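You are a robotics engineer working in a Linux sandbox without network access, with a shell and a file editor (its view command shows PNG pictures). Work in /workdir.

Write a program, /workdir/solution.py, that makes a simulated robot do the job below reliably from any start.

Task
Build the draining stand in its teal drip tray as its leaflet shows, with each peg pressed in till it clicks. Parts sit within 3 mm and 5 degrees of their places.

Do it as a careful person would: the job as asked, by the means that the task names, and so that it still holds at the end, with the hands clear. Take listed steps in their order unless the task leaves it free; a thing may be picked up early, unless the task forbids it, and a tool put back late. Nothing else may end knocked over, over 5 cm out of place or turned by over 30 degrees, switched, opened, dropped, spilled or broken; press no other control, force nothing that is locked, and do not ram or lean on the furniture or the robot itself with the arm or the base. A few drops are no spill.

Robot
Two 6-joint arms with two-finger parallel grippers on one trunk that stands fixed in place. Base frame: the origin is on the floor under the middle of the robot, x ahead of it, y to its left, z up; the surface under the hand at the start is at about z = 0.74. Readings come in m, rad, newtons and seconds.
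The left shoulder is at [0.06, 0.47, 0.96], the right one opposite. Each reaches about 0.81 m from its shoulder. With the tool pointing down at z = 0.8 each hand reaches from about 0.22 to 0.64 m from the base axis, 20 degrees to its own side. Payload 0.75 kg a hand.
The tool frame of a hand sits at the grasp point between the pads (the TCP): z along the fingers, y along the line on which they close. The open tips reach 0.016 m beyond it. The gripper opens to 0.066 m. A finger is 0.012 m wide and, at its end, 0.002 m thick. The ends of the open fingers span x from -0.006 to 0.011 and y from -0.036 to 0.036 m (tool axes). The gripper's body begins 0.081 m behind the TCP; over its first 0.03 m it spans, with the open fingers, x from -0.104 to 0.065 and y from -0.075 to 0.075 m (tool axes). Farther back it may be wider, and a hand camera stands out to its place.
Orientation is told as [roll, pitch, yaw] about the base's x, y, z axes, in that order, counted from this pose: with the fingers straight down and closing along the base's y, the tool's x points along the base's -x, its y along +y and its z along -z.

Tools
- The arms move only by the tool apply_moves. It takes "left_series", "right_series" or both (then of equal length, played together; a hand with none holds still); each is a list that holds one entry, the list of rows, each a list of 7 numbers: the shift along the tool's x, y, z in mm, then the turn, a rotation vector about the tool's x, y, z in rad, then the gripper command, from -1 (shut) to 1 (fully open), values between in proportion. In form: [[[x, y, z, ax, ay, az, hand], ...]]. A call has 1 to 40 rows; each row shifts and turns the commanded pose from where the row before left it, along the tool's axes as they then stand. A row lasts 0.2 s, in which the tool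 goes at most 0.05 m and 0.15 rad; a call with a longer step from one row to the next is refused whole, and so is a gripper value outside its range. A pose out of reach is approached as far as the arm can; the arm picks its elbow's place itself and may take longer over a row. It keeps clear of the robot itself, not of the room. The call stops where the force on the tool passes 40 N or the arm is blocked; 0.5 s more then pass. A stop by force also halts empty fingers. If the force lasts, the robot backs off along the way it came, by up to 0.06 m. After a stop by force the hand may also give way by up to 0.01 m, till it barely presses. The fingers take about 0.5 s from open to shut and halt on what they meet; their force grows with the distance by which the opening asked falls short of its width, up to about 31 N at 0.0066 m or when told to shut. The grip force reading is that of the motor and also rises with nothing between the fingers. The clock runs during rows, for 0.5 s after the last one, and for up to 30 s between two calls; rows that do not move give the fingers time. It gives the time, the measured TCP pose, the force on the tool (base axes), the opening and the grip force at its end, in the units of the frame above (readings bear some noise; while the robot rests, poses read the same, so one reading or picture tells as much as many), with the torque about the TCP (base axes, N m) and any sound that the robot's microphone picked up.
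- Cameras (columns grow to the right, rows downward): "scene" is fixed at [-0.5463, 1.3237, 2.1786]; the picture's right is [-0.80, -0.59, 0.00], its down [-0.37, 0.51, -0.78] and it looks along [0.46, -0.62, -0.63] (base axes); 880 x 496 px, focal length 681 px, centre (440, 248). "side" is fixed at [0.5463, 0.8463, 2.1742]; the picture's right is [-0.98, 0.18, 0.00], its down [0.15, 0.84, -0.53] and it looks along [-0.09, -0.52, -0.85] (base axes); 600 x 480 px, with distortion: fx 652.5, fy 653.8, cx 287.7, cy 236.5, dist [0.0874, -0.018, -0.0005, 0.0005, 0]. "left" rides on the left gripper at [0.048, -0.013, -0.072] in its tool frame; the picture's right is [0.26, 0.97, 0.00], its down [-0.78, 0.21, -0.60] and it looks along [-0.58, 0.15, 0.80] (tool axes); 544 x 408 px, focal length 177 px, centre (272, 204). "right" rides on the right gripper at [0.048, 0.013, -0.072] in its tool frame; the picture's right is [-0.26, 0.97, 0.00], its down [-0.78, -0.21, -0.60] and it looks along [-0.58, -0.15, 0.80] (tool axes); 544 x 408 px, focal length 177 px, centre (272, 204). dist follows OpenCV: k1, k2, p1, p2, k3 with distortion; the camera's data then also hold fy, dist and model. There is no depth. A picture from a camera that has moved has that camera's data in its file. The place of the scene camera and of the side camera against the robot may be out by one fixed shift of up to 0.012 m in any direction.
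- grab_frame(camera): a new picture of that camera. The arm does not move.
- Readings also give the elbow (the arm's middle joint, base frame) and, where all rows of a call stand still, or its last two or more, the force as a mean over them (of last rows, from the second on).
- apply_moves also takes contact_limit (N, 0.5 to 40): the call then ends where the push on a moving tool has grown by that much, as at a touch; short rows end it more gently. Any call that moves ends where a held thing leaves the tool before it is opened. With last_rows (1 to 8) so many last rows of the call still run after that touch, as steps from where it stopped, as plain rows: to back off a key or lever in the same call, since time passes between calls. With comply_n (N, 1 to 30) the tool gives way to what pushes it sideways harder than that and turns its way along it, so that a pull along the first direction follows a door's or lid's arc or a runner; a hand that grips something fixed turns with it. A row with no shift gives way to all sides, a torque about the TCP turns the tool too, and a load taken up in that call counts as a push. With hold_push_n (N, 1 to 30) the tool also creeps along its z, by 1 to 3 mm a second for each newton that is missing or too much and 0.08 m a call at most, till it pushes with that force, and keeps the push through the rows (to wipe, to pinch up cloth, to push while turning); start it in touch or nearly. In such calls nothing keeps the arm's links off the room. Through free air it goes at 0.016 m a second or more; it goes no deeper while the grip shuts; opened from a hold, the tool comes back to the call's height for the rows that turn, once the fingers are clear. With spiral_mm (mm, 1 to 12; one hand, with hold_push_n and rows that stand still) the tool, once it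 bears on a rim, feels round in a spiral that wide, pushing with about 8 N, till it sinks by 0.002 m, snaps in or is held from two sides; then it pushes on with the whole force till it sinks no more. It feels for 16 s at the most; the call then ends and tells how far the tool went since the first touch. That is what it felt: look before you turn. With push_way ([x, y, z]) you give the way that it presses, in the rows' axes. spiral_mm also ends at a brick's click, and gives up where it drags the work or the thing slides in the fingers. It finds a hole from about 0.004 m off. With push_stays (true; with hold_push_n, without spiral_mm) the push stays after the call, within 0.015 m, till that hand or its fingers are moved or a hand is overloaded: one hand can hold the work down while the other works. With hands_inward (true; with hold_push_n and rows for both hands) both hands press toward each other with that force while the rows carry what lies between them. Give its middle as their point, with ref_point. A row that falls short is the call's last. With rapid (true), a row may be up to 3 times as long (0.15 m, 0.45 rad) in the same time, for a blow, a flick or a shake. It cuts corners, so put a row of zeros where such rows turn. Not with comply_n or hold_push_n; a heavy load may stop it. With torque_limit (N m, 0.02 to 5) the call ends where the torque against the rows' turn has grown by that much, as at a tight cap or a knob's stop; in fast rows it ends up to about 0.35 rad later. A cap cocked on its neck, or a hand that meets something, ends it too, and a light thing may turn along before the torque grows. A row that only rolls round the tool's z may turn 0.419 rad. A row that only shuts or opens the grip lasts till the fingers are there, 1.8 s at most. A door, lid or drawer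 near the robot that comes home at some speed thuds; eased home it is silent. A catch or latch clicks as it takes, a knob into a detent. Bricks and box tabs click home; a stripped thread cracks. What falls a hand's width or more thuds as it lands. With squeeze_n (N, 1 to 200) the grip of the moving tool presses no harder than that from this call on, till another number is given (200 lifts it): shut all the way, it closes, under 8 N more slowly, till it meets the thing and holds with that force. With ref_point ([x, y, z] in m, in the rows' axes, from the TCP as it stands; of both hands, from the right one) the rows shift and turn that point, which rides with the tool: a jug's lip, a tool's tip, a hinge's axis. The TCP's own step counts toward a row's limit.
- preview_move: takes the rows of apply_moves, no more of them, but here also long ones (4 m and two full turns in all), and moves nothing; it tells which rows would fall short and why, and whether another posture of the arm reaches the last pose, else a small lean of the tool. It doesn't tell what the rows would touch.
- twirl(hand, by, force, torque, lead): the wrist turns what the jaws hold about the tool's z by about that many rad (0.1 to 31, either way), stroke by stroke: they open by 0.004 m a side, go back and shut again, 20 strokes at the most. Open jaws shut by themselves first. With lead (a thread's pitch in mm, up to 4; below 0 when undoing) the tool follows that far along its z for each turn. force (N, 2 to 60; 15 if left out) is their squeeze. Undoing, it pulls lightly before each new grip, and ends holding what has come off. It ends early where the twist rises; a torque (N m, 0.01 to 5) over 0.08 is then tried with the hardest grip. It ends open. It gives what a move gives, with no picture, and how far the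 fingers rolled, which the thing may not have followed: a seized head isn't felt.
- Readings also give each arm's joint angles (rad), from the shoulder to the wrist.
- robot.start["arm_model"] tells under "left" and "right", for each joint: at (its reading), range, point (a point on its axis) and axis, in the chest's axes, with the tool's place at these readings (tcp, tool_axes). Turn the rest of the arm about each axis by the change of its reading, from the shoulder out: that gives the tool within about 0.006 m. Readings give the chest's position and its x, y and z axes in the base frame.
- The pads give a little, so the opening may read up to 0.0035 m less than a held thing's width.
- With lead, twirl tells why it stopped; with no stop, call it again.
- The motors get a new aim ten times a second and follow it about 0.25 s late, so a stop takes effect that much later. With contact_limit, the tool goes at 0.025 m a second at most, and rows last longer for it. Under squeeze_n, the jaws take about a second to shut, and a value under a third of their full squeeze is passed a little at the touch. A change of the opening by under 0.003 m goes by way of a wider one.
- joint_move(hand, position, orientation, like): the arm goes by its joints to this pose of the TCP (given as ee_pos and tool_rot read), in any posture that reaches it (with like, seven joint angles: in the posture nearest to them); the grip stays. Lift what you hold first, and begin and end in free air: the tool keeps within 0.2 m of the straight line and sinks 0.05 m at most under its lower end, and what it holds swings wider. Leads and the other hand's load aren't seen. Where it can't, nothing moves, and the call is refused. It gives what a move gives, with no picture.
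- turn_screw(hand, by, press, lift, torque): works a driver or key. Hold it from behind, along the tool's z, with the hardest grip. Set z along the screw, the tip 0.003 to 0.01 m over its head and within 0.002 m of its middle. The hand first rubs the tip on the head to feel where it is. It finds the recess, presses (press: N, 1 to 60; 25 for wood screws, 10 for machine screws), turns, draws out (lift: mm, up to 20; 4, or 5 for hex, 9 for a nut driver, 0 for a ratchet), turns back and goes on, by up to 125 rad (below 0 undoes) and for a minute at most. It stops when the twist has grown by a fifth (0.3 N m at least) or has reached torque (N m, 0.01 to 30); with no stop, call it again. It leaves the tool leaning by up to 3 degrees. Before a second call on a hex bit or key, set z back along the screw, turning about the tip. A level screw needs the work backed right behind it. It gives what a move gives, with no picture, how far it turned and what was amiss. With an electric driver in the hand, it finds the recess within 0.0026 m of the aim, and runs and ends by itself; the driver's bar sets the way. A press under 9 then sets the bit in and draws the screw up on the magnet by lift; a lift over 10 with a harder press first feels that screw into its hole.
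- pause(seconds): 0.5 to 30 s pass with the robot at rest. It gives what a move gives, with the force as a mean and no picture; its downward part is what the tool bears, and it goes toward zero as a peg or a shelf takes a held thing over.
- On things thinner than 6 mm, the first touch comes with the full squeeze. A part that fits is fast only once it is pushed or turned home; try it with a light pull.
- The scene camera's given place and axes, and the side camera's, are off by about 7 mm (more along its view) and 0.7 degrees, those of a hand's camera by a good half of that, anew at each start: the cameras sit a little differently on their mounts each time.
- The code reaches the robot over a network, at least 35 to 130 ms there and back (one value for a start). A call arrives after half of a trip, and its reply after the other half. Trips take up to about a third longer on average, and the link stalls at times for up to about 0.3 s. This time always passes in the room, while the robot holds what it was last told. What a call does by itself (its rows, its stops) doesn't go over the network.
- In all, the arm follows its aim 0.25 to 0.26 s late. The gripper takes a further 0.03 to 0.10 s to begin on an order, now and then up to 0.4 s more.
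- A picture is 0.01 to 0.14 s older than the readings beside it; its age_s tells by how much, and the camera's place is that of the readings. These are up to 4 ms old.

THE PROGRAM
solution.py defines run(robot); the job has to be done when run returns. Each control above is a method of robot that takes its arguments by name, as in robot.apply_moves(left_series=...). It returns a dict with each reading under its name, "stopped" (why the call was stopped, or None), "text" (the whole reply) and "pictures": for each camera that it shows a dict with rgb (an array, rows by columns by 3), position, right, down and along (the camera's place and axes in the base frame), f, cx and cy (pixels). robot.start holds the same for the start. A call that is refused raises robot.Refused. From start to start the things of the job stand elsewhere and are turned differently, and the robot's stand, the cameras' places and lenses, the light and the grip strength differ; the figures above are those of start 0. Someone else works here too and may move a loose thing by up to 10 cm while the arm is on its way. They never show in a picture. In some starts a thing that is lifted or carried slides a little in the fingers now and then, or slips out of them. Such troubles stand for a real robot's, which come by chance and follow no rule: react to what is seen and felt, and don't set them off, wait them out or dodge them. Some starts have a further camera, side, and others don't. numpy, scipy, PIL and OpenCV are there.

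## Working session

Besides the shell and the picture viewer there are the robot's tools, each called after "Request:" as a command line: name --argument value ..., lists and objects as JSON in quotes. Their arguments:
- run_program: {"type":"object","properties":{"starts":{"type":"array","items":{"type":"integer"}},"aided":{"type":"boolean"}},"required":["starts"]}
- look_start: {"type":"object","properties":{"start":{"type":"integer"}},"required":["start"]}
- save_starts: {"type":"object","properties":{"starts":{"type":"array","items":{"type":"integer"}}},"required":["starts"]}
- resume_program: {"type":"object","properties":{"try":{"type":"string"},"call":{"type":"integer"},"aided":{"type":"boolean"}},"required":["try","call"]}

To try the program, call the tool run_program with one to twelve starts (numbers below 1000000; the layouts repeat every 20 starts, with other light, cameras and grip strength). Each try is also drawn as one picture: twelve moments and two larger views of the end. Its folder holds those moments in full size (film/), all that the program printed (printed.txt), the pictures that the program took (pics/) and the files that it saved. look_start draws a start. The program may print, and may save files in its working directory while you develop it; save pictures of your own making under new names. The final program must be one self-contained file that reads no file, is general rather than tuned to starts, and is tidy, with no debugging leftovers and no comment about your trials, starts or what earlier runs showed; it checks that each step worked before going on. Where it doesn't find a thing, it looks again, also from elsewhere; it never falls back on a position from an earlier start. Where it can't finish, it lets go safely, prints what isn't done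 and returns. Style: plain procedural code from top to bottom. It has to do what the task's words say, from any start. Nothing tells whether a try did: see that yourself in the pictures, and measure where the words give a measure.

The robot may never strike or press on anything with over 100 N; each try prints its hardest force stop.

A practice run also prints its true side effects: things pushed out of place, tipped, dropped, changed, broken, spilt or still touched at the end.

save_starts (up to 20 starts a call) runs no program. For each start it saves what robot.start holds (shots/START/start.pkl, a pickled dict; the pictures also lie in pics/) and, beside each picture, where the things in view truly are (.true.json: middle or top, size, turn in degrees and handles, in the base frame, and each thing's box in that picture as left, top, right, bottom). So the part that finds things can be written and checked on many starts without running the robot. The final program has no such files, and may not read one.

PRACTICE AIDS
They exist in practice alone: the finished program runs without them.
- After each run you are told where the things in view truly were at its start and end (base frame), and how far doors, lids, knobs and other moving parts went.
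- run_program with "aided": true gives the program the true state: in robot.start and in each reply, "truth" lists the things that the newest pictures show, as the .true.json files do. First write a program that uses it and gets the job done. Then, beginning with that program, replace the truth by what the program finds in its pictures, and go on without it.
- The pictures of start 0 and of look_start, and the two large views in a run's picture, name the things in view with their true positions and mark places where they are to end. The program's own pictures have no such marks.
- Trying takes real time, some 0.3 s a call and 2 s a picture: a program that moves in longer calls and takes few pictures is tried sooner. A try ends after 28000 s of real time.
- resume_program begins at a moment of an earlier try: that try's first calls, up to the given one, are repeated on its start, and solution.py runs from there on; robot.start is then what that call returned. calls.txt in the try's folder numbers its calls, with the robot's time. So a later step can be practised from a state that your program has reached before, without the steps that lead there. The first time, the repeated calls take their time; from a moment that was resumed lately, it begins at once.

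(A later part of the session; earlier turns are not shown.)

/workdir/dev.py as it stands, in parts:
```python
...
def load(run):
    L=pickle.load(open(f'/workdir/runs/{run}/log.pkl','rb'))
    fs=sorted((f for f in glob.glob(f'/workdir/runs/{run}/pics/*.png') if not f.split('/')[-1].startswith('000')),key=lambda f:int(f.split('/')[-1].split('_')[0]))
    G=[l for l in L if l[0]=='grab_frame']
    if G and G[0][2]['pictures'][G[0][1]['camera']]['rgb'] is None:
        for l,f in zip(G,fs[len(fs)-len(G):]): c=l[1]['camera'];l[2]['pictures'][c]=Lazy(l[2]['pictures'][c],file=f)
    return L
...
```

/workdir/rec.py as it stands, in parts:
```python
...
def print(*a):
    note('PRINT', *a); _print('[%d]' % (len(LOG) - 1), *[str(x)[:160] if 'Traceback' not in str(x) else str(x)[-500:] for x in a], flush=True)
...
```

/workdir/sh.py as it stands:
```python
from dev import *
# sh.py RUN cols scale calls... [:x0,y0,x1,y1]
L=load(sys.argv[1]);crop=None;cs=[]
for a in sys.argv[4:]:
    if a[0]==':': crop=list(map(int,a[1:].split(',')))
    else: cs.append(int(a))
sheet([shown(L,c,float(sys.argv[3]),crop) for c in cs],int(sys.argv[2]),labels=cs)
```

```bash
cd /workdir && cat src/p9_job.py
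```

```text
# ---------------------------------------------------------------- finding things, and finding them again

def look_over(points, count):
    """Pictures of the points, taken by the nearer arms from above all that may stand on the table."""
    views = []
    for arm in ARMS.values():
        near = points[size(points - arm['shoulder']) < size(points - partner(arm)['shoulder']) + 0.1]
        if len(near) > 0.3 * len(points):
            park(partner(arm))
            views += survey(arm, near, max(3, round(count * len(near) / len(points))), 0.925)
    return views


def around(thing, reach):
    x, y, _ = middle(thing)
    return table_points((max(x - reach, 0.22), min(x + reach, 0.72)), (max(y - reach, -0.52), min(y + reach, 0.6)))


def find_tray_again():
    tray = WORLD['tray']
    views = look_over(around(tray, 0.2), 5)
    fits = []
    for guess in filter(None, (dict(tray), spot_tray(views))):
        set_tray(nearest_like(tray, guess['pose']))
        fits.append(fit(tray, views, (0.015, 0.015, 0.001, 0.002, 0.002, 0.08), (12, 8, 4, 2, 2), WORLD['things'], seated_bars()))
    set_tray(max(fits, key=lambda found: found['met'])['pose'])
    see_stand(views)
    tray['doubted'] = False


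def locate(views):
    """Finds in the pictures what is lost: pegs that stand in the holder or in a hole, and parts that lie about."""
    def wanted():
        return [part['kind'] for part in WORLD['lost']]

    def take(found):
        for each in found:
            alike = [part for part in WORLD['lost'] if part['kind'] == each['kind']]
            part = min(alike, key=lambda part: size(middle(part) - middle(each)) if 'pose' in part else 9)
            part.update(pose=each['pose'], sunk=each.get('sunk'))
            WORLD['lost'] = [other for other in WORLD['lost'] if other is not part]
            WORLD['things'].append(part)
            note('FOUND', part['kind'], middle(part) * 1000, 'met', each['met'], 'up', part['pose'][2, :3] * 10)
            if part['sunk'] and hole_under(part) is not None:
                settle(part, hole_under(part))

    if any(kind in PEGS for kind in wanted()):
        holes = [shifted(slot_pose(slot), 0.003 * UP) for kind in set(wanted()) & set(PEGS) for slot in free_slots(kind)
                 if SLOTS[slot]['on'][0] in placed()]
        take(find_standing_pegs(views, wanted(), WORLD['things'], holes))
    if wanted():
        take(find_lying(views, wanted(), WORLD['things']))


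def number_pegs():
    """Numbers the pegs row by row toward the long ones, and notes where their holder stands."""
    pegs = [thing for thing in WORLD['things'] if thing['kind'] in PEGS]
    feet = np.array([peg['pose'][:2, 3] for peg in pegs])
    centre = feet.mean(0)
    along = np.linalg.svd(feet - centre)[2][0]
    along *= np.sign(sum((foot - centre) @ along for foot, peg in zip(feet, pegs) if peg['kind'] == 'long peg'))
    order = np.argsort((feet - centre) @ (along + 0.4 * along[::-1] * (1, -1)))
    for number, i in enumerate(order):
        pegs[i]['number'] = number
    WORLD['things'].append(dict(kind='holder', pose=flat_pose(*centre, TABLE, np.arctan2(along[1], along[0]))))


def find_lost():
    """Looks for what is lost round where it was last and, if that has failed, all over the table."""
    part = WORLD['lost'][0]
    near = 'pose' in part and WORLD['setbacks'] % 3 != 2
    points = around(part, 0.2) if near else table_points((0.22, 0.72), (-0.52, 0.6))
    views = look_over(points, 7 if near else 16)
    if near and size(middle(part) - middle(WORLD['tray'])) < 0.2:
        see_stand(views)
    locate(views)
    if any(other is part for other in WORLD['lost']):
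        raise Trouble('the %s is not found' % part['kind'])


def get_ready():
    """Finds the tray, measures the arms on it and looks over the table."""
    robot, platform = WORLD['robot'], dict(kind='platform', pose=pose((0, 0, TABLE)))
    unseen = [dict(kind='unseen back', pose=pose((0.62, 0, TABLE), spin(1, 0.3))), dict(kind='unseen side', pose=platform['pose'])]
    WORLD['things'] = [platform, *unseen]
    tray = spot_tray([make_view(robot.grab_frame(camera=name)['pictures'][name]) for name in robot.start['pictures']])
    tray = tray or spot_tray(look_over(table_points((0.22, 0.72), (-0.4, 0.4)), 6))
    if tray is None:
        raise Trouble('the tray is not found')
    unseen[0]['pose'][0, 3] = corners(tray)[:, 0].max() + 0.04
    WORLD['things'].append(tray)
    views = calibrate(tray)
    if tray['pose'][:3, 1] @ (tray['pose'][:3, 3] - ARMS['right']['shoulder']) < 0:
        tray['pose'] = tray['pose'] @ pose(turn=spin(2, np.pi))
    views += survey(ARMS['right'], table_points((0.24, 0.68), (-0.48, -0.05)), 6, 0.9)
    park(ARMS['right'])
    views += survey(ARMS['left'], table_points((0.22, 0.70), (-0.1, 0.58)), 10)
    WORLD.update(tray=tray, things=[platform, tray, find_leaflet(views) or unseen[0]],
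                 lost=[dict(kind=slot['kind'], tried=[]) for slot in SLOTS])
    locate(views)


# ---------------------------------------------------------------- the job

def next_step():
    """Does whatever is due next, going by what is known of the table."""
    if 'tray' not in WORLD:
        return get_ready()
    kind = SLOTS[unfinished()[0]]['kind']
    loaded = [arm for arm in ARMS.values() if arm['load']]
    unchecked = [part for part in placed().values() if part.get('unchecked')]
    unpressed = [part for slot, part in placed().items() if slot in unfinished()]
    if WORLD['tray'].get('doubted'):
        find_tray_again()
    elif loaded:
        if WORLD['setbacks']:
            see_load(loaded[0], look(loaded[0]))
        arm, slot = bring(loaded[0], targets_for(loaded[0]['load']))
        (place_peg if SLOTS[slot]['kind'] in PEGS else place_bar)(arm, slot)
    elif WORLD['lost']:
        find_lost()
    elif not any(thing['kind'] == 'holder' for thing in WORLD['things']):
        number_pegs()
    elif unchecked:
        check_bar(unchecked[0], look_over(around(unchecked[0], 0.1), 3))
    elif unpressed:
        press_home(unpressed[0])
    else:
        parts = [thing for thing in WORLD['things'] if thing['kind'] == kind and 'slot' not in thing]
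        if kind in PEGS:
            parts = [sorted(parts, key=lambda peg: peg['number'])[WORLD['setbacks'] // 3 % len(parts)]]
        pick(*plan_pick(parts))


def recover():
    """Brings both hands to a safe state after a step has failed. A peg that may stick in a hole is left there."""
    feel_loads()
    for arm in ARMS.values():
        if arm['load'] and arm['load']['kind'] in PEGS and hole_under(arm['load']) is not None:
            arm['load']['clicked'] = WORLD['click']
            release(arm, hole_under(arm['load']))
        elif not arm['load'] and arm['opening'] > 0.005:
            set_grip(arm, (arm['grip'] + 1) * WIDEST / 2)
    for arm in sorted(ARMS.values(), key=lambda arm: arm['load'] is not None):
        back_off(arm)


def put_down(arm):
    """Sets the held part down where it was first picked up or, failing that, straight below."""
    part = arm['load']
    attempt(lambda: bring(arm, {'home': part['home']}))
    for arm in ARMS.values():
        if arm['load']:
            tools = shifted(tool_pose(arm), np.arange(0, 0.3, 0.005)[:, None] * -UP)
            clear = np.cumprod(clearance(arm, joints_for(arm, tools)) > 0.005)
            glide(arm, tools[max(clear.sum() - 1, 0)])
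            lower(arm, shifted(part['pose'], -0.06 * UP), arm['hold'], (0, 0, 0))
            let_go(arm)
            back_off(arm)


def attempt(step):
    """Tells whether a step went through; if not, prints why."""
    try:
        step()
        return True
    except (Trouble, WORLD['robot'].Refused) as trouble:
        print('Setback:', trouble)
        return False


def inspect():
    """Looks at the stand from a few places and prints what is not seen in its place."""
    views = look_over(around(WORLD['tray'], 0.12), 4)
    tray = see_stand(views)
    for slot, part in placed().items():
        found = fit_resting(part, views, things_but(part))
        note('FINAL', slot, misfit(found, tray @ SLOTS[slot]['seat']) * 1000)
        if found['met'] < 0.4 or misfit(found, tray @ SLOTS[slot]['seat']) > 0.005:
            print('A %s is not seen in its place.' % part['kind'])


def run(robot):
    WORLD.clear()
    WORLD.update(robot=robot, chance=np.random.default_rng(1), things=[], lost=[], click=False, setbacks=0)
    ARMS.update({hand: new_arm(robot.start, hand) for hand in HANDS})
    work()


def work():
    for _ in range(120):
        left = len(unfinished())
        if left == 0 or WORLD['setbacks'] > 10:
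            break
        if not attempt(next_step):
            WORLD['setbacks'] += 1
            attempt(recover) or attempt(recover)
        elif len(unfinished()) < left:
            WORLD['setbacks'] = 0
    for arm in ARMS.values():
        if arm['load']:
            attempt(lambda: put_down(arm))
    if unfinished():
        print('Not done:', ', '.join(SLOTS[slot]['kind'] for slot in unfinished()))
    elif attempt(inspect):
        print('The stand is built, and every peg has clicked.')
    for arm in ARMS.values():
        attempt(lambda: park(arm))
```

```bash
cd /workdir && awk -F'[][]' '$2>=105 && $2<=225' runs/042_start57/notes.txt | cut -c1-200; ls runs/042_start57; sed -n 120,135p runs/042_start57/calls.txt | cut -c1-200
```

```text
[106] load 0 0.89 68 [-0.   0.  -0.  -1.8  0.4 -0.6]
[106] stand 0.96 88 [-0.3  1.2 -0.8 -1.3  4.7 -0.3]
[114] load 0 0.91 76 [ 0.1 -0.2  0.3 -1.1 -5.4 -2.8]
[114] stand 0.89 82 [-0.2 -0.2 -0.8 -1.   1.2 -1.2]
[114] HEIGHT [  0.6   0.1   1.5   7.1 -12.7  -0.5] F 6.37
[118] stand 0.94 152 [ 0.2  0.8 -0.8 -0.8  4.1 -1. ]
[118] part 0.97 96 [-0.7  0.3  0.  -0.7 -1.7  0.2]
[118] SEATED 1 3.17 [  0.2  -0.3   2.2  -2.4 -10.3  -0.2]
[118] PLAN bearer None left cost 2.2 handovers 0
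[122] part 0.94 105 [ 0.7  0.2 -0.   2.5  0.6  2.7]
[124] part 0.93 200 [ 0.1 -0.1  0.1  2.1  1.  -0.5]
[124] part 0.91 97 [ 0.  -0.1  0.1  2.5 -0.8 -0.4]
[126] part 0.92 309 [-0.1  0.1  0.1  2.6 -0.7  0.4]
[126] part 0.9 110 [-0.1  0.   0.1  0.2 -1.4  0.3]
[126] miss [ 0.8  0.2 -0.1 -2.6 -1.6  0.2]
[127] closed 19.1 of 20.0
[129] load 0 0.91 109 [0.2 0.3 0.2 5.3 0.6 4.2]
[129] BRING 0 left cost 1.14 direct
[130] PRINT REPLY ['stopped in row 11 (left hand): the held thing left the tool; the commanded pose is now the measured one']
[130] PRINT Setback: the left arm was stopped: stopped in row 11 (left hand): the held thing left the tool; the commanded pose is now the measured one
[130] PRINT Setback: the bearer has slipped out of the fingers
[150] stand 0.84 1513 [-0.8 -0.3 -0.4  0.7  1.2  1.7]
[150] PRINT Setback: the bearer is not found
[187] FOUND bearer [498.3  93.6 749.7] met 0.93 up [ -0.  -10.   -0.1]
[187] PLAN bearer None left cost 4.8 handovers 1
[191] part 0.81 72 [-1.2  2.7 -1.  -2.   2.9 11.5]
[193] part 0.78 150 [-0.1  0.7 -0.   1.4  4.1 13.5]
[193] part 0.74 79 [-0.1 -0.2  0.2  0.8  0.6 -0.9]
[195] part 0.65 243 [  0.9  -2.7   0.5  -1.   -2.6 -14.2]
[195] part 0.66 85 [ 0.1 -1.   0.3 -3.3 -3.6 -9.2]
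[195] miss [ -1.4   0.9   1.   -0.3 -11.9   2.9]
[196] closed 26.9 of 28.0
[198] load 1 0.67 88 [ 0.1  1.7 -0.4  0.5 -4.7 23.7]
[199] load 1 0.7 88 [ 0.  -0.   0.   0.4 -1.  -0.8]
[199] BRING 0 left cost 4.02 handover
[202] load 1 0.78 69 [ 0.4  2.2 -0.2 -0.6  3.3 64.4]
[204] part 0.67 68 [-3.2 -2.1 -2.6 -0.5  3.9 49.4]
[206] part 0.61 139 [-0.6 -0.2 -0.4 -0.8  2.9  1.5]
[206] part 0.63 70 [-0.1 -0.2  0.   0.   0.2  0.8]
[208] part 0.5 229 [ -1.8   1.8  -1.7  -1.3  -8.8 -42.3]
[208] part 0.58 89 [-1.   0.3 -0.4 -1.3  1.2 -3. ]
[208] miss [  3.2   0.8 -19.  -10.6   9.2 -32. ]
[209] closed 0.0 of 20.0
[210] PRINT Setback: the fingers missed the bearer
[213] PRINT Setback: the bearer is not seen in the hand
[215] PRINT Setback: the bearer is not seen in the hand
[217] PRINT Setback: the bearer is not seen in the hand
[219] PRINT Setback: the bearer is not seen in the hand
[221] PRINT Setback: the bearer is not seen in the hand
[223] PRINT Setback: the bearer is not seen in the hand
[223] PRINT CAPPED [0, 2, 3, 4, 5, 6, 7, 8, 9, 10, 11, 12, 13, 14]
calls.txt
film
film.png
log.pkl
notes.txt
pics
printed.txt
solution.py
120 317.6 s apply_moves
121 324.0 s apply_moves
122 324.1 s grab_frame
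123 326.6 s apply_moves
124 326.7 s grab_frame
125 329.4 s apply_moves
126 329.5 s grab_frame
127 331.3 s apply_moves
128 334.5 s apply_moves
129 334.6 s grab_frame
130 337.6 s apply_moves
131 339.0 s apply_moves
132 343.2 s apply_moves
133 343.3 s grab_frame
134 350.0 s apply_moves
135 350.1 s grab_frame
```

```bash
cd /workdir && awk -F'[][]' '$2>=370 && $2<=500' runs/042_start58/notes.txt | cut -c1-200
```

```text
[370] load 0 0.94 36 [ 0.6 -0.4  0.1 -3.2 -6.   0.1]
[370] stand 0.87 493 [-0.   0.1  0.7  1.2  1.5 -0.2]
[370] supports [ 0.  -0.4  0.3]
[370] HEIGHT [ 1.6  3.7 10.9] tilt [-0.2 -4.5] F -0.69 click False
[370] PEG 9 slot 5 level 10.87 click False
[372] DRAW rise 9.08 stays 0.76 46 hangs 0.85 33 7.36
[383] stand 0.88 452 [-0.2 -0.2  1.   1.3 -0.1  0. ]
[383] supports [0.3 0.1 0.1]
[383] part 0.59 60 [   -2.     -3.1    -0.7    59.6    64.4 -1029.6]
[390]   press 8 [12.3 -7.2 -4. ] F 1.6 False
[391] PRESSED 9 slot 5 level -4.03 -4.03 click False
[395] stand 0.85 442 [ 0.  -0.2  1.1  1.3  0.1 -0.4]
[395] supports [0.1 0.  0. ]
[395] part 0.62 60 [ 1.7 -3.1 -0.9  4.9 12.7  0.5]
[403]   press 8 [14.5 -8.1 -5.1] F 2.94 False
[404] PRESSED 9 slot 5 level -5.15 -5.15 click False
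[408] stand 0.87 467 [0.4 0.3 1.2 1.2 0.3 0.2]
[408] supports [ 0.2  0.2 -0. ]
[408] part 0.62 60 [ 1.7 -3.1  0.1 -4.9 -0.6 -0.2]
[416]   press 8 [12.6 -7.7 -5.7] F 1.63 False
[417] PRESSED 9 slot 5 level -5.67 -5.67 click False
[418] PLAN long peg 9 right cost 0.38 handovers 0
[421] part 0.55 61 [  1.8  -2.9  -0.3 -12.8  -9.1  -0.1]
[423] part 0.41 122 [  0.   -0.2   0.2  62.3 -82.9   2.1]
[423] part 0.53 58 [  0.3  -0.3   2.9 -37.3  57.4  -2.7]
[423] PRINT Setback: the long peg is not where it was
[445] stand 0.8 5521 [-0.4  0.1  0.4 -0.  -0.8 -0.7]
[445] PRINT Setback: the long peg is not found
[486] PRINT Setback: the long peg is not found
```

```bash
cd /workdir && awk -F'[][]' '$2>=300 && $2<=372' runs/042_start58/notes.txt | cut -c1-200; python3 sh.py 042_start58 3 1.2 370 372 383 395 421 423
```

```text
[300] part 0.91 114 [ 0.2 -0.1 -0.   0.4 -0.1 -0. ]
[300] part 0.96 52 [ 1.1 -1.  -0.3 -1.5  0.9 -0. ]
[302] part 0.91 164 [ 0.2 -0.2 -0.  -0.2  0.1  0. ]
[302] part 0.94 50 [ 1.5 -1.3  0.7 -1.4  0.7 -0. ]
[302] miss [-0.1  0.6 -1.1  0.6  1.4  0.4]
[303] closed 11.7 of 13.0
[305] load 0 0.91 58 [ 0.4 -0.5  0.6  0.7 -7.2 -0. ]
[305] BRING 5 right cost 0.11 direct
[308] load 0 0.88 49 [-0.3 -0.4  0.  -2.5  2.3 -0. ]
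[308] stand 0.83 520 [ 0.4  0.3  1.  -0.1  0.4  1.2]
[308] supports [ 0.3 -0.6  0. ]
[310] load 0 0.86 48 [-0.2  0.1 -0.3  0.3  1.9 -0. ]
[310] stand 0.86 511 [ 0.1  0.1  0.7 -0.6  0.4  0.6]
[310] supports [ 0.2 -0.5  0. ]
[320] load 0 0.82 34 [-1.6  0.6  0.3  5.4 16.1  0. ]
[320] stand 0.89 452 [ 0.1 -0.2  0.5 -1.1  1.2 -1.5]
[320] supports [ 0.3 -0.3  0.3]
[320] HEIGHT [-0.2 -1.1 -0.5] tilt [7.7 5.9] F -0.94 click False
[320]   press 7 [ 0.7 -0.4 -0.8] F -0.94 False
[321]   press 10 [ 0.3 -0.6 -1.3] F 9.36 False
[322]   press 13 [ 0.1 -0.6 -1.4] F 13.26 False
[325] load 0 0.86 33 [ 0.2 -0.6  0.2 -4.8 -2.2 -0. ]
[325] stand 0.89 455 [-0.1  0.3  0.3 -1.4  1.4 -0.4]
[325] supports [ 0.2 -0.2  0.4]
[325] HEIGHT [-1.2 -0.9 -0.7] tilt [12.5 -0.6] F -0.91 click False
[325] PEG 8 slot 5 level -0.66 click False
[327] DRAW rise 8.86 stays 0.93 43 hangs 0.93 42 7.11
[328] BRING 6 right cost 0.74 direct
[330] load 0 0.84 49 [  1.4  -0.1   0.   -5.6 -11.3  -0.1]
[330] stand 0.84 255 [-0.2 -0.4  0.6  1.  -1.6  3.8]
[330] supports [ 0.1 -1.1  0. ]
[332] load 0 0.92 50 [-0.  -0.  -0.  -0.7  0.6  0. ]
[332] stand 0.85 277 [ 0.7 -0.2  0.7  1.2 -1.  -0.6]
[332] supports [ 0.1 -1.2  0.1]
[340] load 1 0.79 38 [ 0.2  0.1  0.1  0.3 -2.2  0.1]
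[340] stand 0.84 269 [-0.7  0.3  0.7 -0.3  0.  -2.4]
[340] supports [ 0.  -0.7  0.2]
[340] HEIGHT [1.4 1.9 5.5] tilt [ -1.8 -19.2] F -0.89 click False
[340]   press 7 [2.  0.  5.3] F -0.89 False
[341]   press 10 [ 1.4 -0.4  3. ] F 7.84 False
[342]   press 13 [ 1.3 -0.7  2.7] F 11.03 False
[343] REPLY ['heard: snap']
[343]   press 16 [ 0.2 -1.6 -0.9] F 12.04 True
[344] PEG 8 slot 6 level 5.45 click True
[347] PLAN long peg 9 right cost 0.27 handovers 0
[351] part 0.89 62 [-0.1 -0.4 -0.5 -0.2  1.  -0. ]
[353] part 0.93 116 [ 0.4 -0.1 -0.2 -0.2  0.1 -0. ]
[353] part 0.98 54 [ 1.3 -0.2 -0.4  0.1 -0.2  0. ]
[355] part 0.92 168 [-0.2  0.   0.4  0.1  0.1 -0. ]
[355] part 0.96 52 [ 1.7 -0.2  0.4  0.5 -0.5  0. ]
[355] miss [0.5 0.1 0.7 1.1 5.6 6.7]
[356] closed 11.7 of 13.0
[358] load 0 0.93 56 [ 0.8 -0.4  0.7  3.6 -8.3 -0. ]
[358] BRING 5 right cost 0.14 direct
[361] load 0 0.91 47 [-0.2  0.2 -0.1  1.5  2.2 -0. ]
[361] stand 0.87 473 [0.2 0.5 0.9 1.5 0.4 1.2]
[361] supports [-0.1 -0.2 -0. ]
[363] load 0 0.88 48 [-2.4  0.4  0.2  2.7 24.5 -0.1]
[363] stand 0.87 512 [-0.  -0.2  0.7  1.7  0.7  0.1]
[363] supports [ 0.2 -0.2  0.3]
[370] load 0 0.94 36 [ 0.6 -0.4  0.1 -3.2 -6.   0.1]
[370] stand 0.87 493 [-0.   0.1  0.7  1.2  1.5 -0.2]
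[370] supports [ 0.  -0.4  0.3]
[370] HEIGHT [ 1.6  3.7 10.9] tilt [-0.2 -4.5] F -0.69 click False
[370] PEG 9 slot 5 level 10.87 click False
[372] DRAW rise 9.08 stays 0.76 46 hangs 0.85 33 7.36
```

View /workdir/v/a.png

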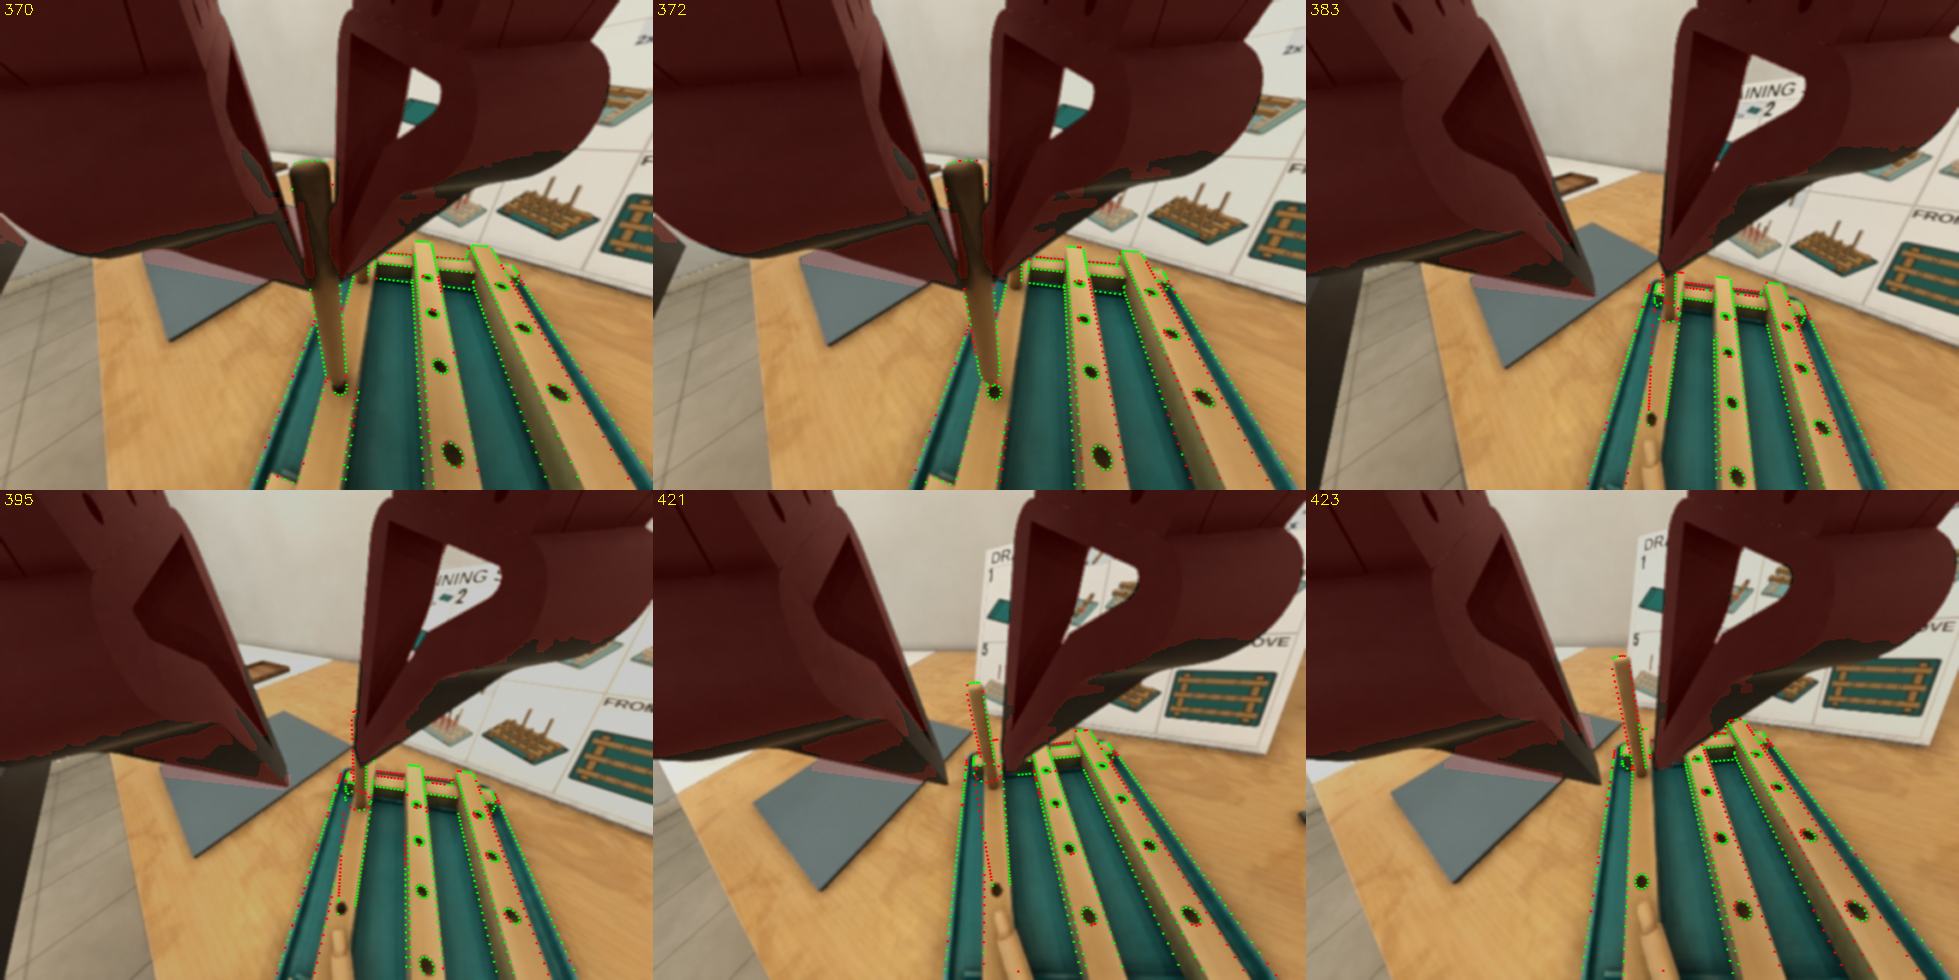

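```bash
cd /workdir && grep -h "DRAW" runs/042_*/notes.txt | wc -l; for r in runs/042_*; do echo "== $r"; grep -E "PEG |DRAW|PRESSED" $r/notes.txt | sed -e 's/ click / /' -e 's/level //' -e 's/slot /s/' | awk '{printf "%s; ", $0} END {print ""}' | sed -e 's/False/-/g' -e 's/True/CLICK/g' -e 's/PEG //g'; done
```

```text
70
== runs/042_start41
[309] 8 s6 7.89 CLICK; [339] 9 s5 6.19 CLICK; [371] 0 s10 6.96 CLICK; [400] 1 s9 7.91 CLICK; [425] 2 s8 11.47 -; [427] DRAW rise 9.58 stays 0.93 119 hangs 0.81 120 7.42; [436] 2 s8 8.01 -; [438] DRAW rise 10.89 stays 0.98 120 hangs 0.45 120 9.63; [452] 2 s8 7.45 CLICK; [482] 3 s7 6.92 CLICK; [507] 4 s14 8.45 -; [509] DRAW rise 10.82 stays 0.92 209 hangs 0.24 212 9.98; [525] 4 s14 5.94 CLICK; [557] 5 s13 5.37 CLICK; [584] 6 s12 8.98 -; [586] DRAW rise 10.43 stays 0.97 89 hangs 0.72 82 9.13; [601] 6 s12 6.46 CLICK; [626] 7 s11 9.69 -; [628] DRAW rise 10.32 stays 0.95 64 hangs 0.79 62 9.15; [636] 7 s11 12.94 -; [638] DRAW rise 12.61 stays 0.96 71 hangs 0.76 63 10.92; [647] 7 s11 9.37 -; [649] DRAW rise 11.85 stays 0.97 63 hangs 0.81 62 10.38; [663] 7 s11 7.81 CLICK; 
== runs/042_start42
[351] 8 s6 3.76 CLICK; [382] 9 s5 4.73 CLICK; [416] 0 s10 0.64 -; [418] DRAW rise 11.77 stays 0.93 200 hangs 0.21 210 12.05; [429] 0 s7 12.56 -; [431] DRAW rise 9.63 stays 0.85 117 hangs 0.25 125 9.36; [439] 0 s7 9.02 -; [441] DRAW rise 10.67 stays 0.86 121 hangs 0.25 131 10.83; [455] 0 s7 5.67 CLICK; [486] 1 s8 5.89 CLICK; [516] 2 s9 5.58 CLICK; [548] 3 s10 5.99 CLICK; [582] 4 s14 0.25 -; [584] DRAW rise 11.48 stays 0.97 199 hangs 0.3 217 12.39; [600] 4 s11 7.7 CLICK; [626] 5 s12 8.54 -; [628] DRAW rise 10.53 stays 0.95 149 hangs 0.31 147 10.03; [641] 5 s12 7.63 CLICK; [672] 6 s13 6.2 CLICK; [703] 7 s14 7.08 CLICK; 
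== runs/042_start44
[301] 8 s6 0.18 -; [303] DRAW rise 9.3 stays 0.94 180 hangs 0.34 186 8.41; [319] 8 s5 4.49 CLICK; [349] 9 s6 5.61 CLICK; [382] 0 s10 0.53 -; [384] DRAW rise 10.17 stays 0.93 200 hangs 0.32 203 9.38; [398] 0 s7 7.41 CLICK; [422] 1 s8 8.64 -; [424] DRAW rise 8.82 stays 0.96 145 hangs 0.75 143 6.64; [437] 1 s8 7.97 CLICK; [461] 2 s9 9.15 -; [463] DRAW rise 11.99 stays 0.97 146 hangs 0.29 144 11.53; [472] 2 s9 8.42 -; [474] DRAW rise 10.38 stays 0.99 140 hangs 0.7 138 8.58; [483] 2 s9 9.05 -; [485] DRAW rise 11.07 stays 0.96 143 hangs 0.27 138 10.51; [495] 2 s9 8.28 -; [497] DRAW rise 10.55 stays 0.31 139 hangs 0.98 137 10.82; [517] PRESSED 2 s9 5.09 0.92 CLICK; [544] 3 s10 7.2 CLICK; [577] 4 s14 5.45 CLICK; [602] 5 s13 10.43 -; [604] DRAW rise 11.07 stays 0.83 71 hangs 0.59 58 10.92; [619] 5 s13 7.97 CLICK; [645] 6 s12 11.56 -; [647] DRAW rise 10.11 stays 0.87 74 hangs 0.81 69 8.45; [663] 6 s12 6.24 CLICK; [693] 7 s11 5.04 CLICK; 
== runs/042_start46
[302] 8 s6 7.87 CLICK; [328] 9 s5 8.7 -; [330] DRAW rise 8.98 stays 1.0 92 hangs 0.3 101 10.51; [343] 9 s5 6.24 CLICK; [374] 0 s10 6.88 CLICK; [404] 1 s9 6.97 CLICK; [434] 2 s8 6.8 CLICK; [464] 3 s7 7.23 CLICK; [496] 4 s14 4.15 CLICK; [529] 5 s13 6.53 CLICK; [561] 6 s12 7.5 CLICK; [594] 7 s11 4.21 CLICK; 
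== runs/042_start49
[315] 8 s5 0.79 -; [317] DRAW rise 8.97 stays 0.98 149 hangs 0.54 147 7.98; [332] 8 s6 5.85 CLICK; [362] 9 s5 5.39 CLICK; [396] 0 s7 0.5 -; [398] DRAW rise 9.83 stays 0.99 196 hangs 0.34 201 10.24; [414] 0 s10 7.16 CLICK; [445] 1 s9 6.45 CLICK; [476] 2 s8 6.49 CLICK; [508] 3 s7 7.81 CLICK; [539] 4 s11 5.9 CLICK; [565] 5 s12 8.4 -; [567] DRAW rise 11.21 stays 0.96 45 hangs 0.82 40 11.3; [577] 5 s12 8.52 -; [579] DRAW rise 11.07 stays 1.0 64 hangs 0.85 55 11.55; [588] 5 s12 17.62 -; [590] DRAW rise 13.47 stays 0.96 73 hangs 0.75 68 13.11; [605] 5 s12 6.61 CLICK; [634] 6 s13 7.98 CLICK; [659] 7 s14 9.13 -; [661] DRAW rise 8.85 stays 0.81 57 hangs 0.95 56 8.01; [681] PRESSED 7 s14 6.57 1.94 CLICK; 
== runs/042_start50
[330] 8 s6 7.62 CLICK; [359] 9 s5 6.47 CLICK; [391] 0 s10 2.06 -; [393] DRAW rise 11.12 stays 0.93 187 hangs 0.56 189 9.13; [410] 0 s7 5.65 CLICK; [441] 1 s8 5.63 CLICK; [470] 2 s9 7.92 CLICK; [501] 3 s10 6.0 CLICK; [532] 4 s14 6.28 CLICK; [557] 5 s13 9.91 -; [559] DRAW rise 10.34 stays 0.88 73 hangs 0.87 67 8.87; [577] 5 s13 4.3 CLICK; [610] 6 s12 4.88 CLICK; [642] 7 s11 4.25 CLICK; 
== runs/042_start52
[316] 8 s6 0.08 -; [318] DRAW rise 6.98 stays 0.84 72 hangs 0.44 76 7.14; [333] 8 s5 5.54 CLICK; [364] 9 s6 4.94 CLICK; [388] 0 s10 13.1 -; [390] DRAW rise 9.57 stays 0.92 208 hangs 0.25 210 9.93; [406] 0 s10 1.35 -; [408] DRAW rise 11.06 stays 0.9 195 hangs 0.21 200 10.98; [423] 0 s7 5.75 CLICK; [453] 1 s8 7.25 CLICK; [483] 2 s9 6.44 CLICK; [514] 3 s10 5.69 CLICK; [548] 4 s14 1.26 -; [550] DRAW rise 13.73 stays 0.94 201 hangs 0.31 205 15.12; [559] 4 s11 12.55 -; [561] DRAW rise 12.5 stays 0.95 167 hangs 0.24 153 11.59; [570] 4 s11 8.97 -; [572] DRAW rise 11.43 stays 0.94 157 hangs 0.24 151 12.6; [581] 4 s11 8.55 -; [583] DRAW rise 11.01 stays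 0.95 158 hangs 0.2 143 10.76; [592] 4 s11 8.67 -; [594] DRAW rise 10.53 stays 0.95 157 hangs 0.18 149 10.72; [608] 4 s11 6.94 CLICK; [638] 5 s12 7.97 CLICK; [663] 6 s13 9.2 -; [665] DRAW rise 10.22 stays 0.96 137 hangs 0.33 132 9.83; [674] 6 s13 8.3 -; [676] DRAW rise 10.61 stays 0.94 135 hangs 0.47 133 10.25; [691] 6 s13 6.3 CLICK; [722] 7 s14 7.14 CLICK; 
== runs/042_start53
[295] 8 s6 0.62 -; [297] DRAW rise 9.59 stays 0.92 145 hangs 0.78 143 8.4; [314] 8 s5 4.65 CLICK; [346] 9 s6 4.75 CLICK; [380] 0 s10 0.91 -; [382] DRAW rise 9.67 stays 0.85 26 hangs 0.69 49 6.96; [394] 0 s7 8.18 -; [396] DRAW rise 8.47 stays 0.96 91 hangs 0.49 88 6.9; [409] 0 s7 7.61 CLICK; [438] 1 s8 7.45 CLICK; [464] 2 s9 9.15 -; [466] DRAW rise 11.1 stays 0.99 133 hangs 0.3 140 10.68; [481] 2 s9 7.07 CLICK; [513] 3 s10 7.14 CLICK; [538] 4 s14 10.36 -; [540] DRAW rise 9.24 stays 0.95 38 hangs 0.85 37 6.41; [555] 4 s14 5.97 CLICK; [580] 5 s13 9.04 -; [582] DRAW rise 8.32 stays 0.7 78 hangs 0.7 74 6.35; [592] 5 s13 8.44 -; [594] DRAW rise 12.99 stays 0.71 77 hangs 0.51 78 12.27; [611] 5 s13 7.2 CLICK; [642] 6 s12 7.11 CLICK; [672] 7 s11 7.06 CLICK; 
== runs/042_start55
[271] 8 s6 9.25 -; [273] DRAW rise 9.59 stays 0.97 173 hangs 0.42 178 9.91; [282] 8 s6 8.92 -; [284] DRAW rise 9.09 stays 0.97 175 hangs 0.39 185 8.99; [301] 8 s6 3.59 CLICK; [332] 9 s5 5.28 CLICK; [356] 0 s10 12.17 -; [358] DRAW rise 11.11 stays 0.76 99 hangs 0.51 88 10.51; [375] 0 s10 0.55 -; [377] DRAW rise 11.16 stays 0.84 76 hangs 0.59 72 10.57; [388] 0 s7 9.4 -; [390] DRAW rise 11.35 stays 0.93 123 hangs 0.27 122 11.74; [398] 0 s7 9.5 -; [400] DRAW rise 11.32 stays 0.91 120 hangs 0.3 124 12.09; [413] 0 s7 6.59 CLICK; [442] 1 s8 7.76 CLICK; [473] 2 s9 5.95 CLICK; [499] 3 s10 9.13 -; [501] DRAW rise 10.5 stays 0.49 96 hangs 0.96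 90 10.8; [522] PRESSED 3 s10 5.06 1.32 CLICK; [546] 4 s14 8.32 -; [548] DRAW rise 10.0 stays 0.96 205 hangs 0.36 212 10.26; [564] 4 s14 5.69 CLICK; [596] 5 s13 6.46 CLICK; [629] 6 s12 4.78 CLICK; [659] 7 s11 6.29 CLICK; 
== runs/042_start57

== runs/042_start58
[325] 8 s5 -0.66 -; [327] DRAW rise 8.86 stays 0.93 43 hangs 0.93 42 7.11; [344] 8 s6 5.45 CLICK; [370] 9 s5 10.87 -; [372] DRAW rise 9.08 stays 0.76 46 hangs 0.85 33 7.36; [391] PRESSED 9 s5 -4.03 -4.03 -; [404] PRESSED 9 s5 -5.15 -5.15 -; [417] PRESSED 9 s5 -5.67 -5.67 -; 
== runs/042_start59
[360] 8 s6 8.95 -; [362] DRAW rise 8.81 stays 0.98 154 hangs 0.79 155 7.3; [370] 8 s6 9.65 -; [372] DRAW rise 8.93 stays 0.98 152 hangs 0.81 153 7.54; [386] 8 s6 7.3 CLICK; [416] 9 s5 5.39 CLICK; [449] 0 s10 0.17 -; [451] DRAW rise 9.84 stays 0.95 22 hangs 0.72 14 9.29; [463] 0 s7 8.59 -; [465] DRAW rise 11.73 stays 0.91 85 hangs 0.23 91 11.42; [479] 0 s7 5.72 CLICK; [510] 1 s8 6.42 CLICK; [535] 2 s9 11.89 -; [537] DRAW rise 10.02 stays 0.98 143 hangs 0.66 144 8.64; [547] 2 s9 8.1 -; [549] DRAW rise 10.17 stays 0.97 144 hangs 0.3 151 10.98; [558] 2 s9 11.91 -; [560] DRAW rise 12.44 stays 0.99 148 hangs 0.28 154 12.84; [574] 2 s9 7.17 CLICK; [601] 3 s10 8.32 -; [603] DRAW rise 11.32 stays 0.94 117 hangs 0.75 116 10.32; [613] 3 s10 8.13 -; [615] DRAW rise 11.54 stays 0.91 121 hangs 0.73 120 10.65; [631] 3 s10 5.61 CLICK; [666] 4 s14 -0.06 -; [668] DRAW rise 10.46 stays 0.93 27 hangs 0.86 21 9.29; [685] 4 s11 5.77 CLICK; [711] 5 s12 8.48 -; [713] DRAW rise 10.17 stays 0.96 105 hangs 0.57 101 8.52; [722] 5 s12 8.51 -; [724] DRAW rise 8.91 stays 0.95 108 hangs 0.78 109 6.76; [739] 5 s12 5.67 CLICK; [770] 6 s13 6.65 CLICK; [796] 7 s14 8.03 -; [798] DRAW rise 12.51 stays 0.96 79 hangs 0.63 66 12.72; [813] 7 s14 8.0 CLICK; 
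```

```bash
cd /workdir && grep -H "SEATED" runs/042_*/notes.txt | sed -e 's/runs.042_start//' -e 's/.notes.txt//' | cut -c1-90; for r in runs/042_*; do echo "$r" $(grep FINAL $r/notes.txt | awk '{printf "%.1f ", $4}'); done
```

```text
41:[118] SEATED 0 5.31 [  0.5   0.4   3.5   7.4 -18.7   1.4]
41:[147] SEATED 0 2.81 [  0.7   0.2   1.2   3.3 -16.   -0.2]
41:[175] SEATED 1 1.53 [ 0.7  0.9 -0.4 -4.5 -4.4 -1. ]
41:[206] SEATED 2 1.63 [  0.4   0.2  -0.9 -10.1  -3.8   2.9]
41:[252] SEATED 3 1.38 [ 0.1  0.3 -0.2 -0.3  1.2  7.8]
41:[282] SEATED 4 0.5 [ 0.2 -0.   0.1 -4.9 -1.3  2.3]
42:[115] SEATED 0 1.77 [ 0.7  0.3  0.6  1.2 10.   3.5]
42:[143] SEATED 1 0.42 [-0.3 -0.1 -0.1  3.   1.2  1. ]
42:[251] SEATED 3 1.81 [-0.8 -0.7 -0.3  2.3  1.9 -5.6]
42:[295] SEATED 2 1.72 [ 0.1  1.   0.6 -6.6  3.9 -0.9]
42:[325] SEATED 4 1.56 [  1.1  -0.1  -0.3 -21.3  -0.1  -3.7]
44:[114] SEATED 1 0.93 [ 0.  -0.4 -0.5  6.2 -0.1 -2.8]
44:[139] SEATED 0 1.48 [  0.3   0.   -0.3   0.6 -11.2   4.1]
44:[169] SEATED 2 1.76 [-1.3 -1.  -0.2 -8.6 -1.7 -1. ]
44:[226] SEATED 3 1.35 [ -0.    0.3  -0.8 -11.1  -3.2   1.1]
44:[270] SEATED 4 0.94 [-0.1  0.2 -0.4 -4.8 -3.1  4.2]
46:[115] SEATED 1 1.65 [ 0.9  1.1  0.4  2.6  3.6 -0.4]
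46:[143] SEATED 0 1.73 [-0.9  0.   0.4 -0.4  9.3 -5.2]
46:[185] SEATED 2 1.3 [ 0.1 -1.2 -0.1 -5.7 -0.6  0.2]
46:[231] SEATED 3 1.78 [-0.5  0.7 -0.7 -9.7 -2.5  5.6]
46:[274] SEATED 4 1.54 [ 0.4 -0.7 -0.5 -6.1  3.5  5.4]
49:[117] SEATED 0 0.92 [-0.5  0.2 -0.5 -4.3  2.2  0.5]
49:[159] SEATED 1 1.01 [ 0.1  0.8 -0.3  0.7  2.8 -2.5]
49:[205] SEATED 2 1.49 [ 0.6  0.3 -0.8 -0.3  0.7 -6.6]
49:[253] SEATED 3 1.42 [ 1.   0.4 -0.4  0.   0.3 -4. ]
49:[284] SEATED 4 1.39 [ -0.7  -0.5  -0.  -13.4  -2.2  -3. ]
50:[116] SEATED 0 4.11 [  1.4  -0.2   2.5   4.9 -14.2   2.5]
50:[169] SEATED 1 1.74 [  0.6  -0.    0.1   2.1 -15.   -4.5]
50:[199] SEATED 2 1.29 [-0.8 -0.3 -0.4  5.8 -3.4 -1.1]
50:[259] SEATED 3 1.04 [ 0.8 -0.2 -0.1 16.1 -0.8  1.7]
50:[303] SEATED 4 1.62 [-0.3 -0.1  0.8 -4.6  4.2  4.3]
52:[113] SEATED 0 3.03 [ -1.   -1.1  -0.2   6.2 -19.2   8.9]
52:[142] SEATED 1 1.53 [ 0.8  0.8 -0.4  2.  -2.5 -2.8]
52:[183] SEATED 2 2.76 [ 2.1  0.3 -0.6 14.2  1.7  6.9]
52:[226] SEATED 3 3.54 [  1.1  -0.2   1.6  15.  -10.2  10.3]
52:[286] SEATED 4 2.46 [ 1.3  0.5  0.3 35.6 -0.7  7.7]
53:[114] SEATED 0 1.44 [ 0.8 -0.7  0.1 -2.1 -6.9  2.9]
53:[159] SEATED 1 1.31 [-0.8 -0.8 -0.3  5.6 -0.4 -1.1]
53:[189] SEATED 2 2.18 [-0.6 -0.6 -0.8 -3.5 -9.5 -5. ]
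53:[219] SEATED 3 2.02 [ 1.2  0.5 -0.7 -1.1  5.8 -5.6]
53:[263] SEATED 4 0.98 [-0.5  0.5 -0.1  0.5  0.6 -2.4]
55:[116] SEATED 1 1.41 [-0.  -0.9 -0.4 10.2 -0.1 -2.8]
55:[144] SEATED 0 2.57 [ -1.    0.1   0.7  -5.3 -16.4  -0.5]
55:[175] SEATED 2 1.9 [-0.7 -0.3 -0.3 11.5 -5.8 -9.2]
55:[205] SEATED 3 1.91 [ 0.7 -0.2 -0.2 -0.6  5.2 -9.5]
55:[249] SEATED 4 3.27 [ -2.4  -0.7   1.6 -11.4   3.   -5.6]
57:[118] SEATED 1 3.17 [  0.2  -0.3   2.2  -2.4 -10.3  -0.2]
58:[113] SEATED 0 0.57 [-0.3 -0.1  0.3  5.2 -0.9  1.9]
58:[139] SEATED 1 1.0 [ 0.7  0.1 -0.1  7.7  1.1  4.1]
58:[185] SEATED 3 5.39 [ -0.8   0.3   2.7 -12.7  18.2   2.5]
58:[218] SEATED 2 2.62 [  0.7  -0.2   1.1 -17.2  -7.2  -4.6]
58:[263] SEATED 3 3.47 [ 0.1  0.1  1.9  5.8 10.2 -4.8]
58:[294] SEATED 4 1.29 [ 0.  -0.7 -0.7 -4.2 -2.6 -0.8]
59:[116] SEATED 0 1.33 [ 0.8 -0.7  0.1 -3.  -4.   2.4]
59:[159] SEATED 1 1.37 [-0.8 -0.6 -0.3 -1.   1.2 -4.5]
59:[188] SEATED 2 3.46 [-1.   0.2  1.2 -9.9 14.9  0.8]
59:[234] SEATED 3 1.17 [  0.4  -0.1  -0.2 -19.5   3.8   3.7]
59:[338] SEATED 4 1.55 [ 0.6  0.7  0.9  1.1 -1.   1.5]
runs/042_start41 0.7 0.7 2.0 0.6 1.3 0.6 0.8 2.5 1.3 0.6 1.4 0.6 1.2 2.3 0.8
runs/042_start42 2.1 1.7 2.3 1.9 1.8 1.5 1.9 1.0 1.1 1.2 0.9 1.7 1.9 1.4 1.1
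runs/042_start44 0.6 0.7 0.5 0.7 4.3 1.6 0.9 2.7 0.9 1.0 0.9 1.3 1.2 1.3 1.0
runs/042_start46 1.3 2.8 1.2 0.8 1.1 1.2 0.9 1.1 1.1 1.2 1.2 1.9 2.8 1.2 1.6
runs/042_start49 1.4 0.9 2.0 1.0 1.9 1.1 0.9 1.3 0.6 1.0 0.8 1.0 1.1 0.6 1.0
runs/042_start50 1.5 0.7 0.9 1.7 1.7 1.2 1.3 4.0 2.8 0.3 0.6 0.8 1.2 2.0 0.8
runs/042_start52 1.1 0.9 2.5 3.1 1.9 1.8 1.7 1.6 1.9 1.1 2.6 3.1 2.5 1.9 1.3
runs/042_start53 1.2 2.7 1.4 1.5 1.6 1.3 1.5 2.0 2.6 1.3 2.9 2.4 1.1 1.8 1.3
runs/042_start55 1.0 1.4 1.5 0.7 2.5 1.0 1.1 0.9 1.4 3.2 1.1 1.8 1.6 1.6 0.9
runs/042_start57
runs/042_start58
runs/042_start59 1.3 1.4 4.3 1.2 1.5 1.6 1.7 1.0 0.6 2.4 1.5 1.4 1.6 1.1 1.0
```

```bash
cd /workdir && cat > t41.py <<'E'
from dev import *
import sys
for run in sys.argv[1:]:
    L=pickle.load(open(f'/workdir/runs/{run}/log.pkl','rb'))
    T=None
    for l in L[::-1]:
        t=l[2].get('truth')
        if t and sum('peg' in x['name'] for x in t)==10 and any('tray' in x['name'] for x in t): T=t;break
    if run==sys.argv[1]:
        for x in T: print({k:v for k,v in x.items() if k!='box'})
E
python3 t41.py 042_start49 | cut -c1-330
```

```text
{'name': 'drip tray', 'centre': [0.465, -0.051, 0.747], 'size': [0.29, 0.21, 0.014], 'yaw': 171.0, 'tilt': 0, 'foot_top_z': [0.74, 0.754]}
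{'name': 'cross bearer', 'centre': [0.362, -0.035, 0.759], 'size': [0.18, 0.02, 0.028], 'yaw': 81.0, 'tilt': 0, 'foot_top_z': [0.745, 0.773]}
{'name': 'cross bearer', 'centre': [0.569, -0.067, 0.759], 'size': [0.18, 0.02, 0.028], 'yaw': -99.0, 'tilt': 0, 'foot_top_z': [0.745, 0.773]}
{'name': 'plate rail', 'centre': [0.456, -0.113, 0.77], 'size': [0.266, 0.02, 0.026], 'yaw': -9.0, 'tilt': 0, 'foot_top_z': [0.757, 0.783]}
{'name': 'plate rail', 'centre': [0.465, -0.052, 0.77], 'size': [0.266, 0.02, 0.026], 'yaw': 171.0, 'tilt': 0, 'foot_top_z': [0.757, 0.783]}
{'name': 'cup rail', 'centre': [0.475, 0.01, 0.77], 'size': [0.266, 0.02, 0.026], 'yaw': 171.0, 'tilt': 0, 'foot_top_z': [0.757, 0.783]}
{'name': 'short peg', 'centre': [0.53, -0.062, 0.814], 'size': [0.013, 0.013, 0.087], 'yaw': 26.0, 'tilt': 0, 'foot_top_z': [0.771, 0.858]}
{'name': 'short peg', 'centre': [0.487, -0.055, 0.815], 'size': [0.013, 0.013, 0.087], 'yaw': 25.0, 'tilt': 0, 'foot_top_z': [0.771, 0.858]}
{'name': 'short peg', 'centre': [0.443, -0.048, 0.815], 'size': [0.013, 0.013, 0.087], 'yaw': 4.0, 'tilt': 0, 'foot_top_z': [0.772, 0.859]}
{'name': 'short peg', 'centre': [0.4, -0.042, 0.814], 'size': [0.013, 0.013, 0.087], 'yaw': 26.0, 'tilt': 0, 'foot_top_z': [0.771, 0.858]}
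{'name': 'short peg', 'centre': [0.39, -0.103, 0.816], 'size': [0.013, 0.013, 0.087], 'yaw': -27.0, 'tilt': 0, 'foot_top_z': [0.772, 0.859]}
{'name': 'short peg', 'centre': [0.433, -0.11, 0.815], 'size': [0.013, 0.013, 0.087], 'yaw': -33.0, 'tilt': 1, 'foot_top_z': [0.772, 0.859]}
{'name': 'short peg', 'centre': [0.477, -0.117, 0.815], 'size': [0.013, 0.013, 0.087], 'yaw': -145.0, 'tilt': 1, 'foot_top_z': [0.771, 0.858]}
{'name': 'short peg', 'centre': [0.521, -0.123, 0.814], 'size': [0.013, 0.013, 0.087], 'yaw': -34.0, 'tilt': 0, 'foot_top_z': [0.771, 0.858]}
{'name': 'long peg', 'centre': [0.524, 0.003, 0.84], 'size': [0.013, 0.013, 0.137], 'yaw': 18.0, 'tilt': 0, 'foot_top_z': [0.771, 0.908]}
{'name': 'long peg', 'centre': [0.425, 0.018, 0.84], 'size': [0.013, 0.013, 0.137], 'yaw': -97.0, 'tilt': 0, 'foot_top_z': [0.771, 0.908]}
```

```bash
cd /workdir && python3 sh.py 042_start57 4 0.9 129 133 135 191 193 195 198 199 202 204 206 208
```

```text
(no output)
```

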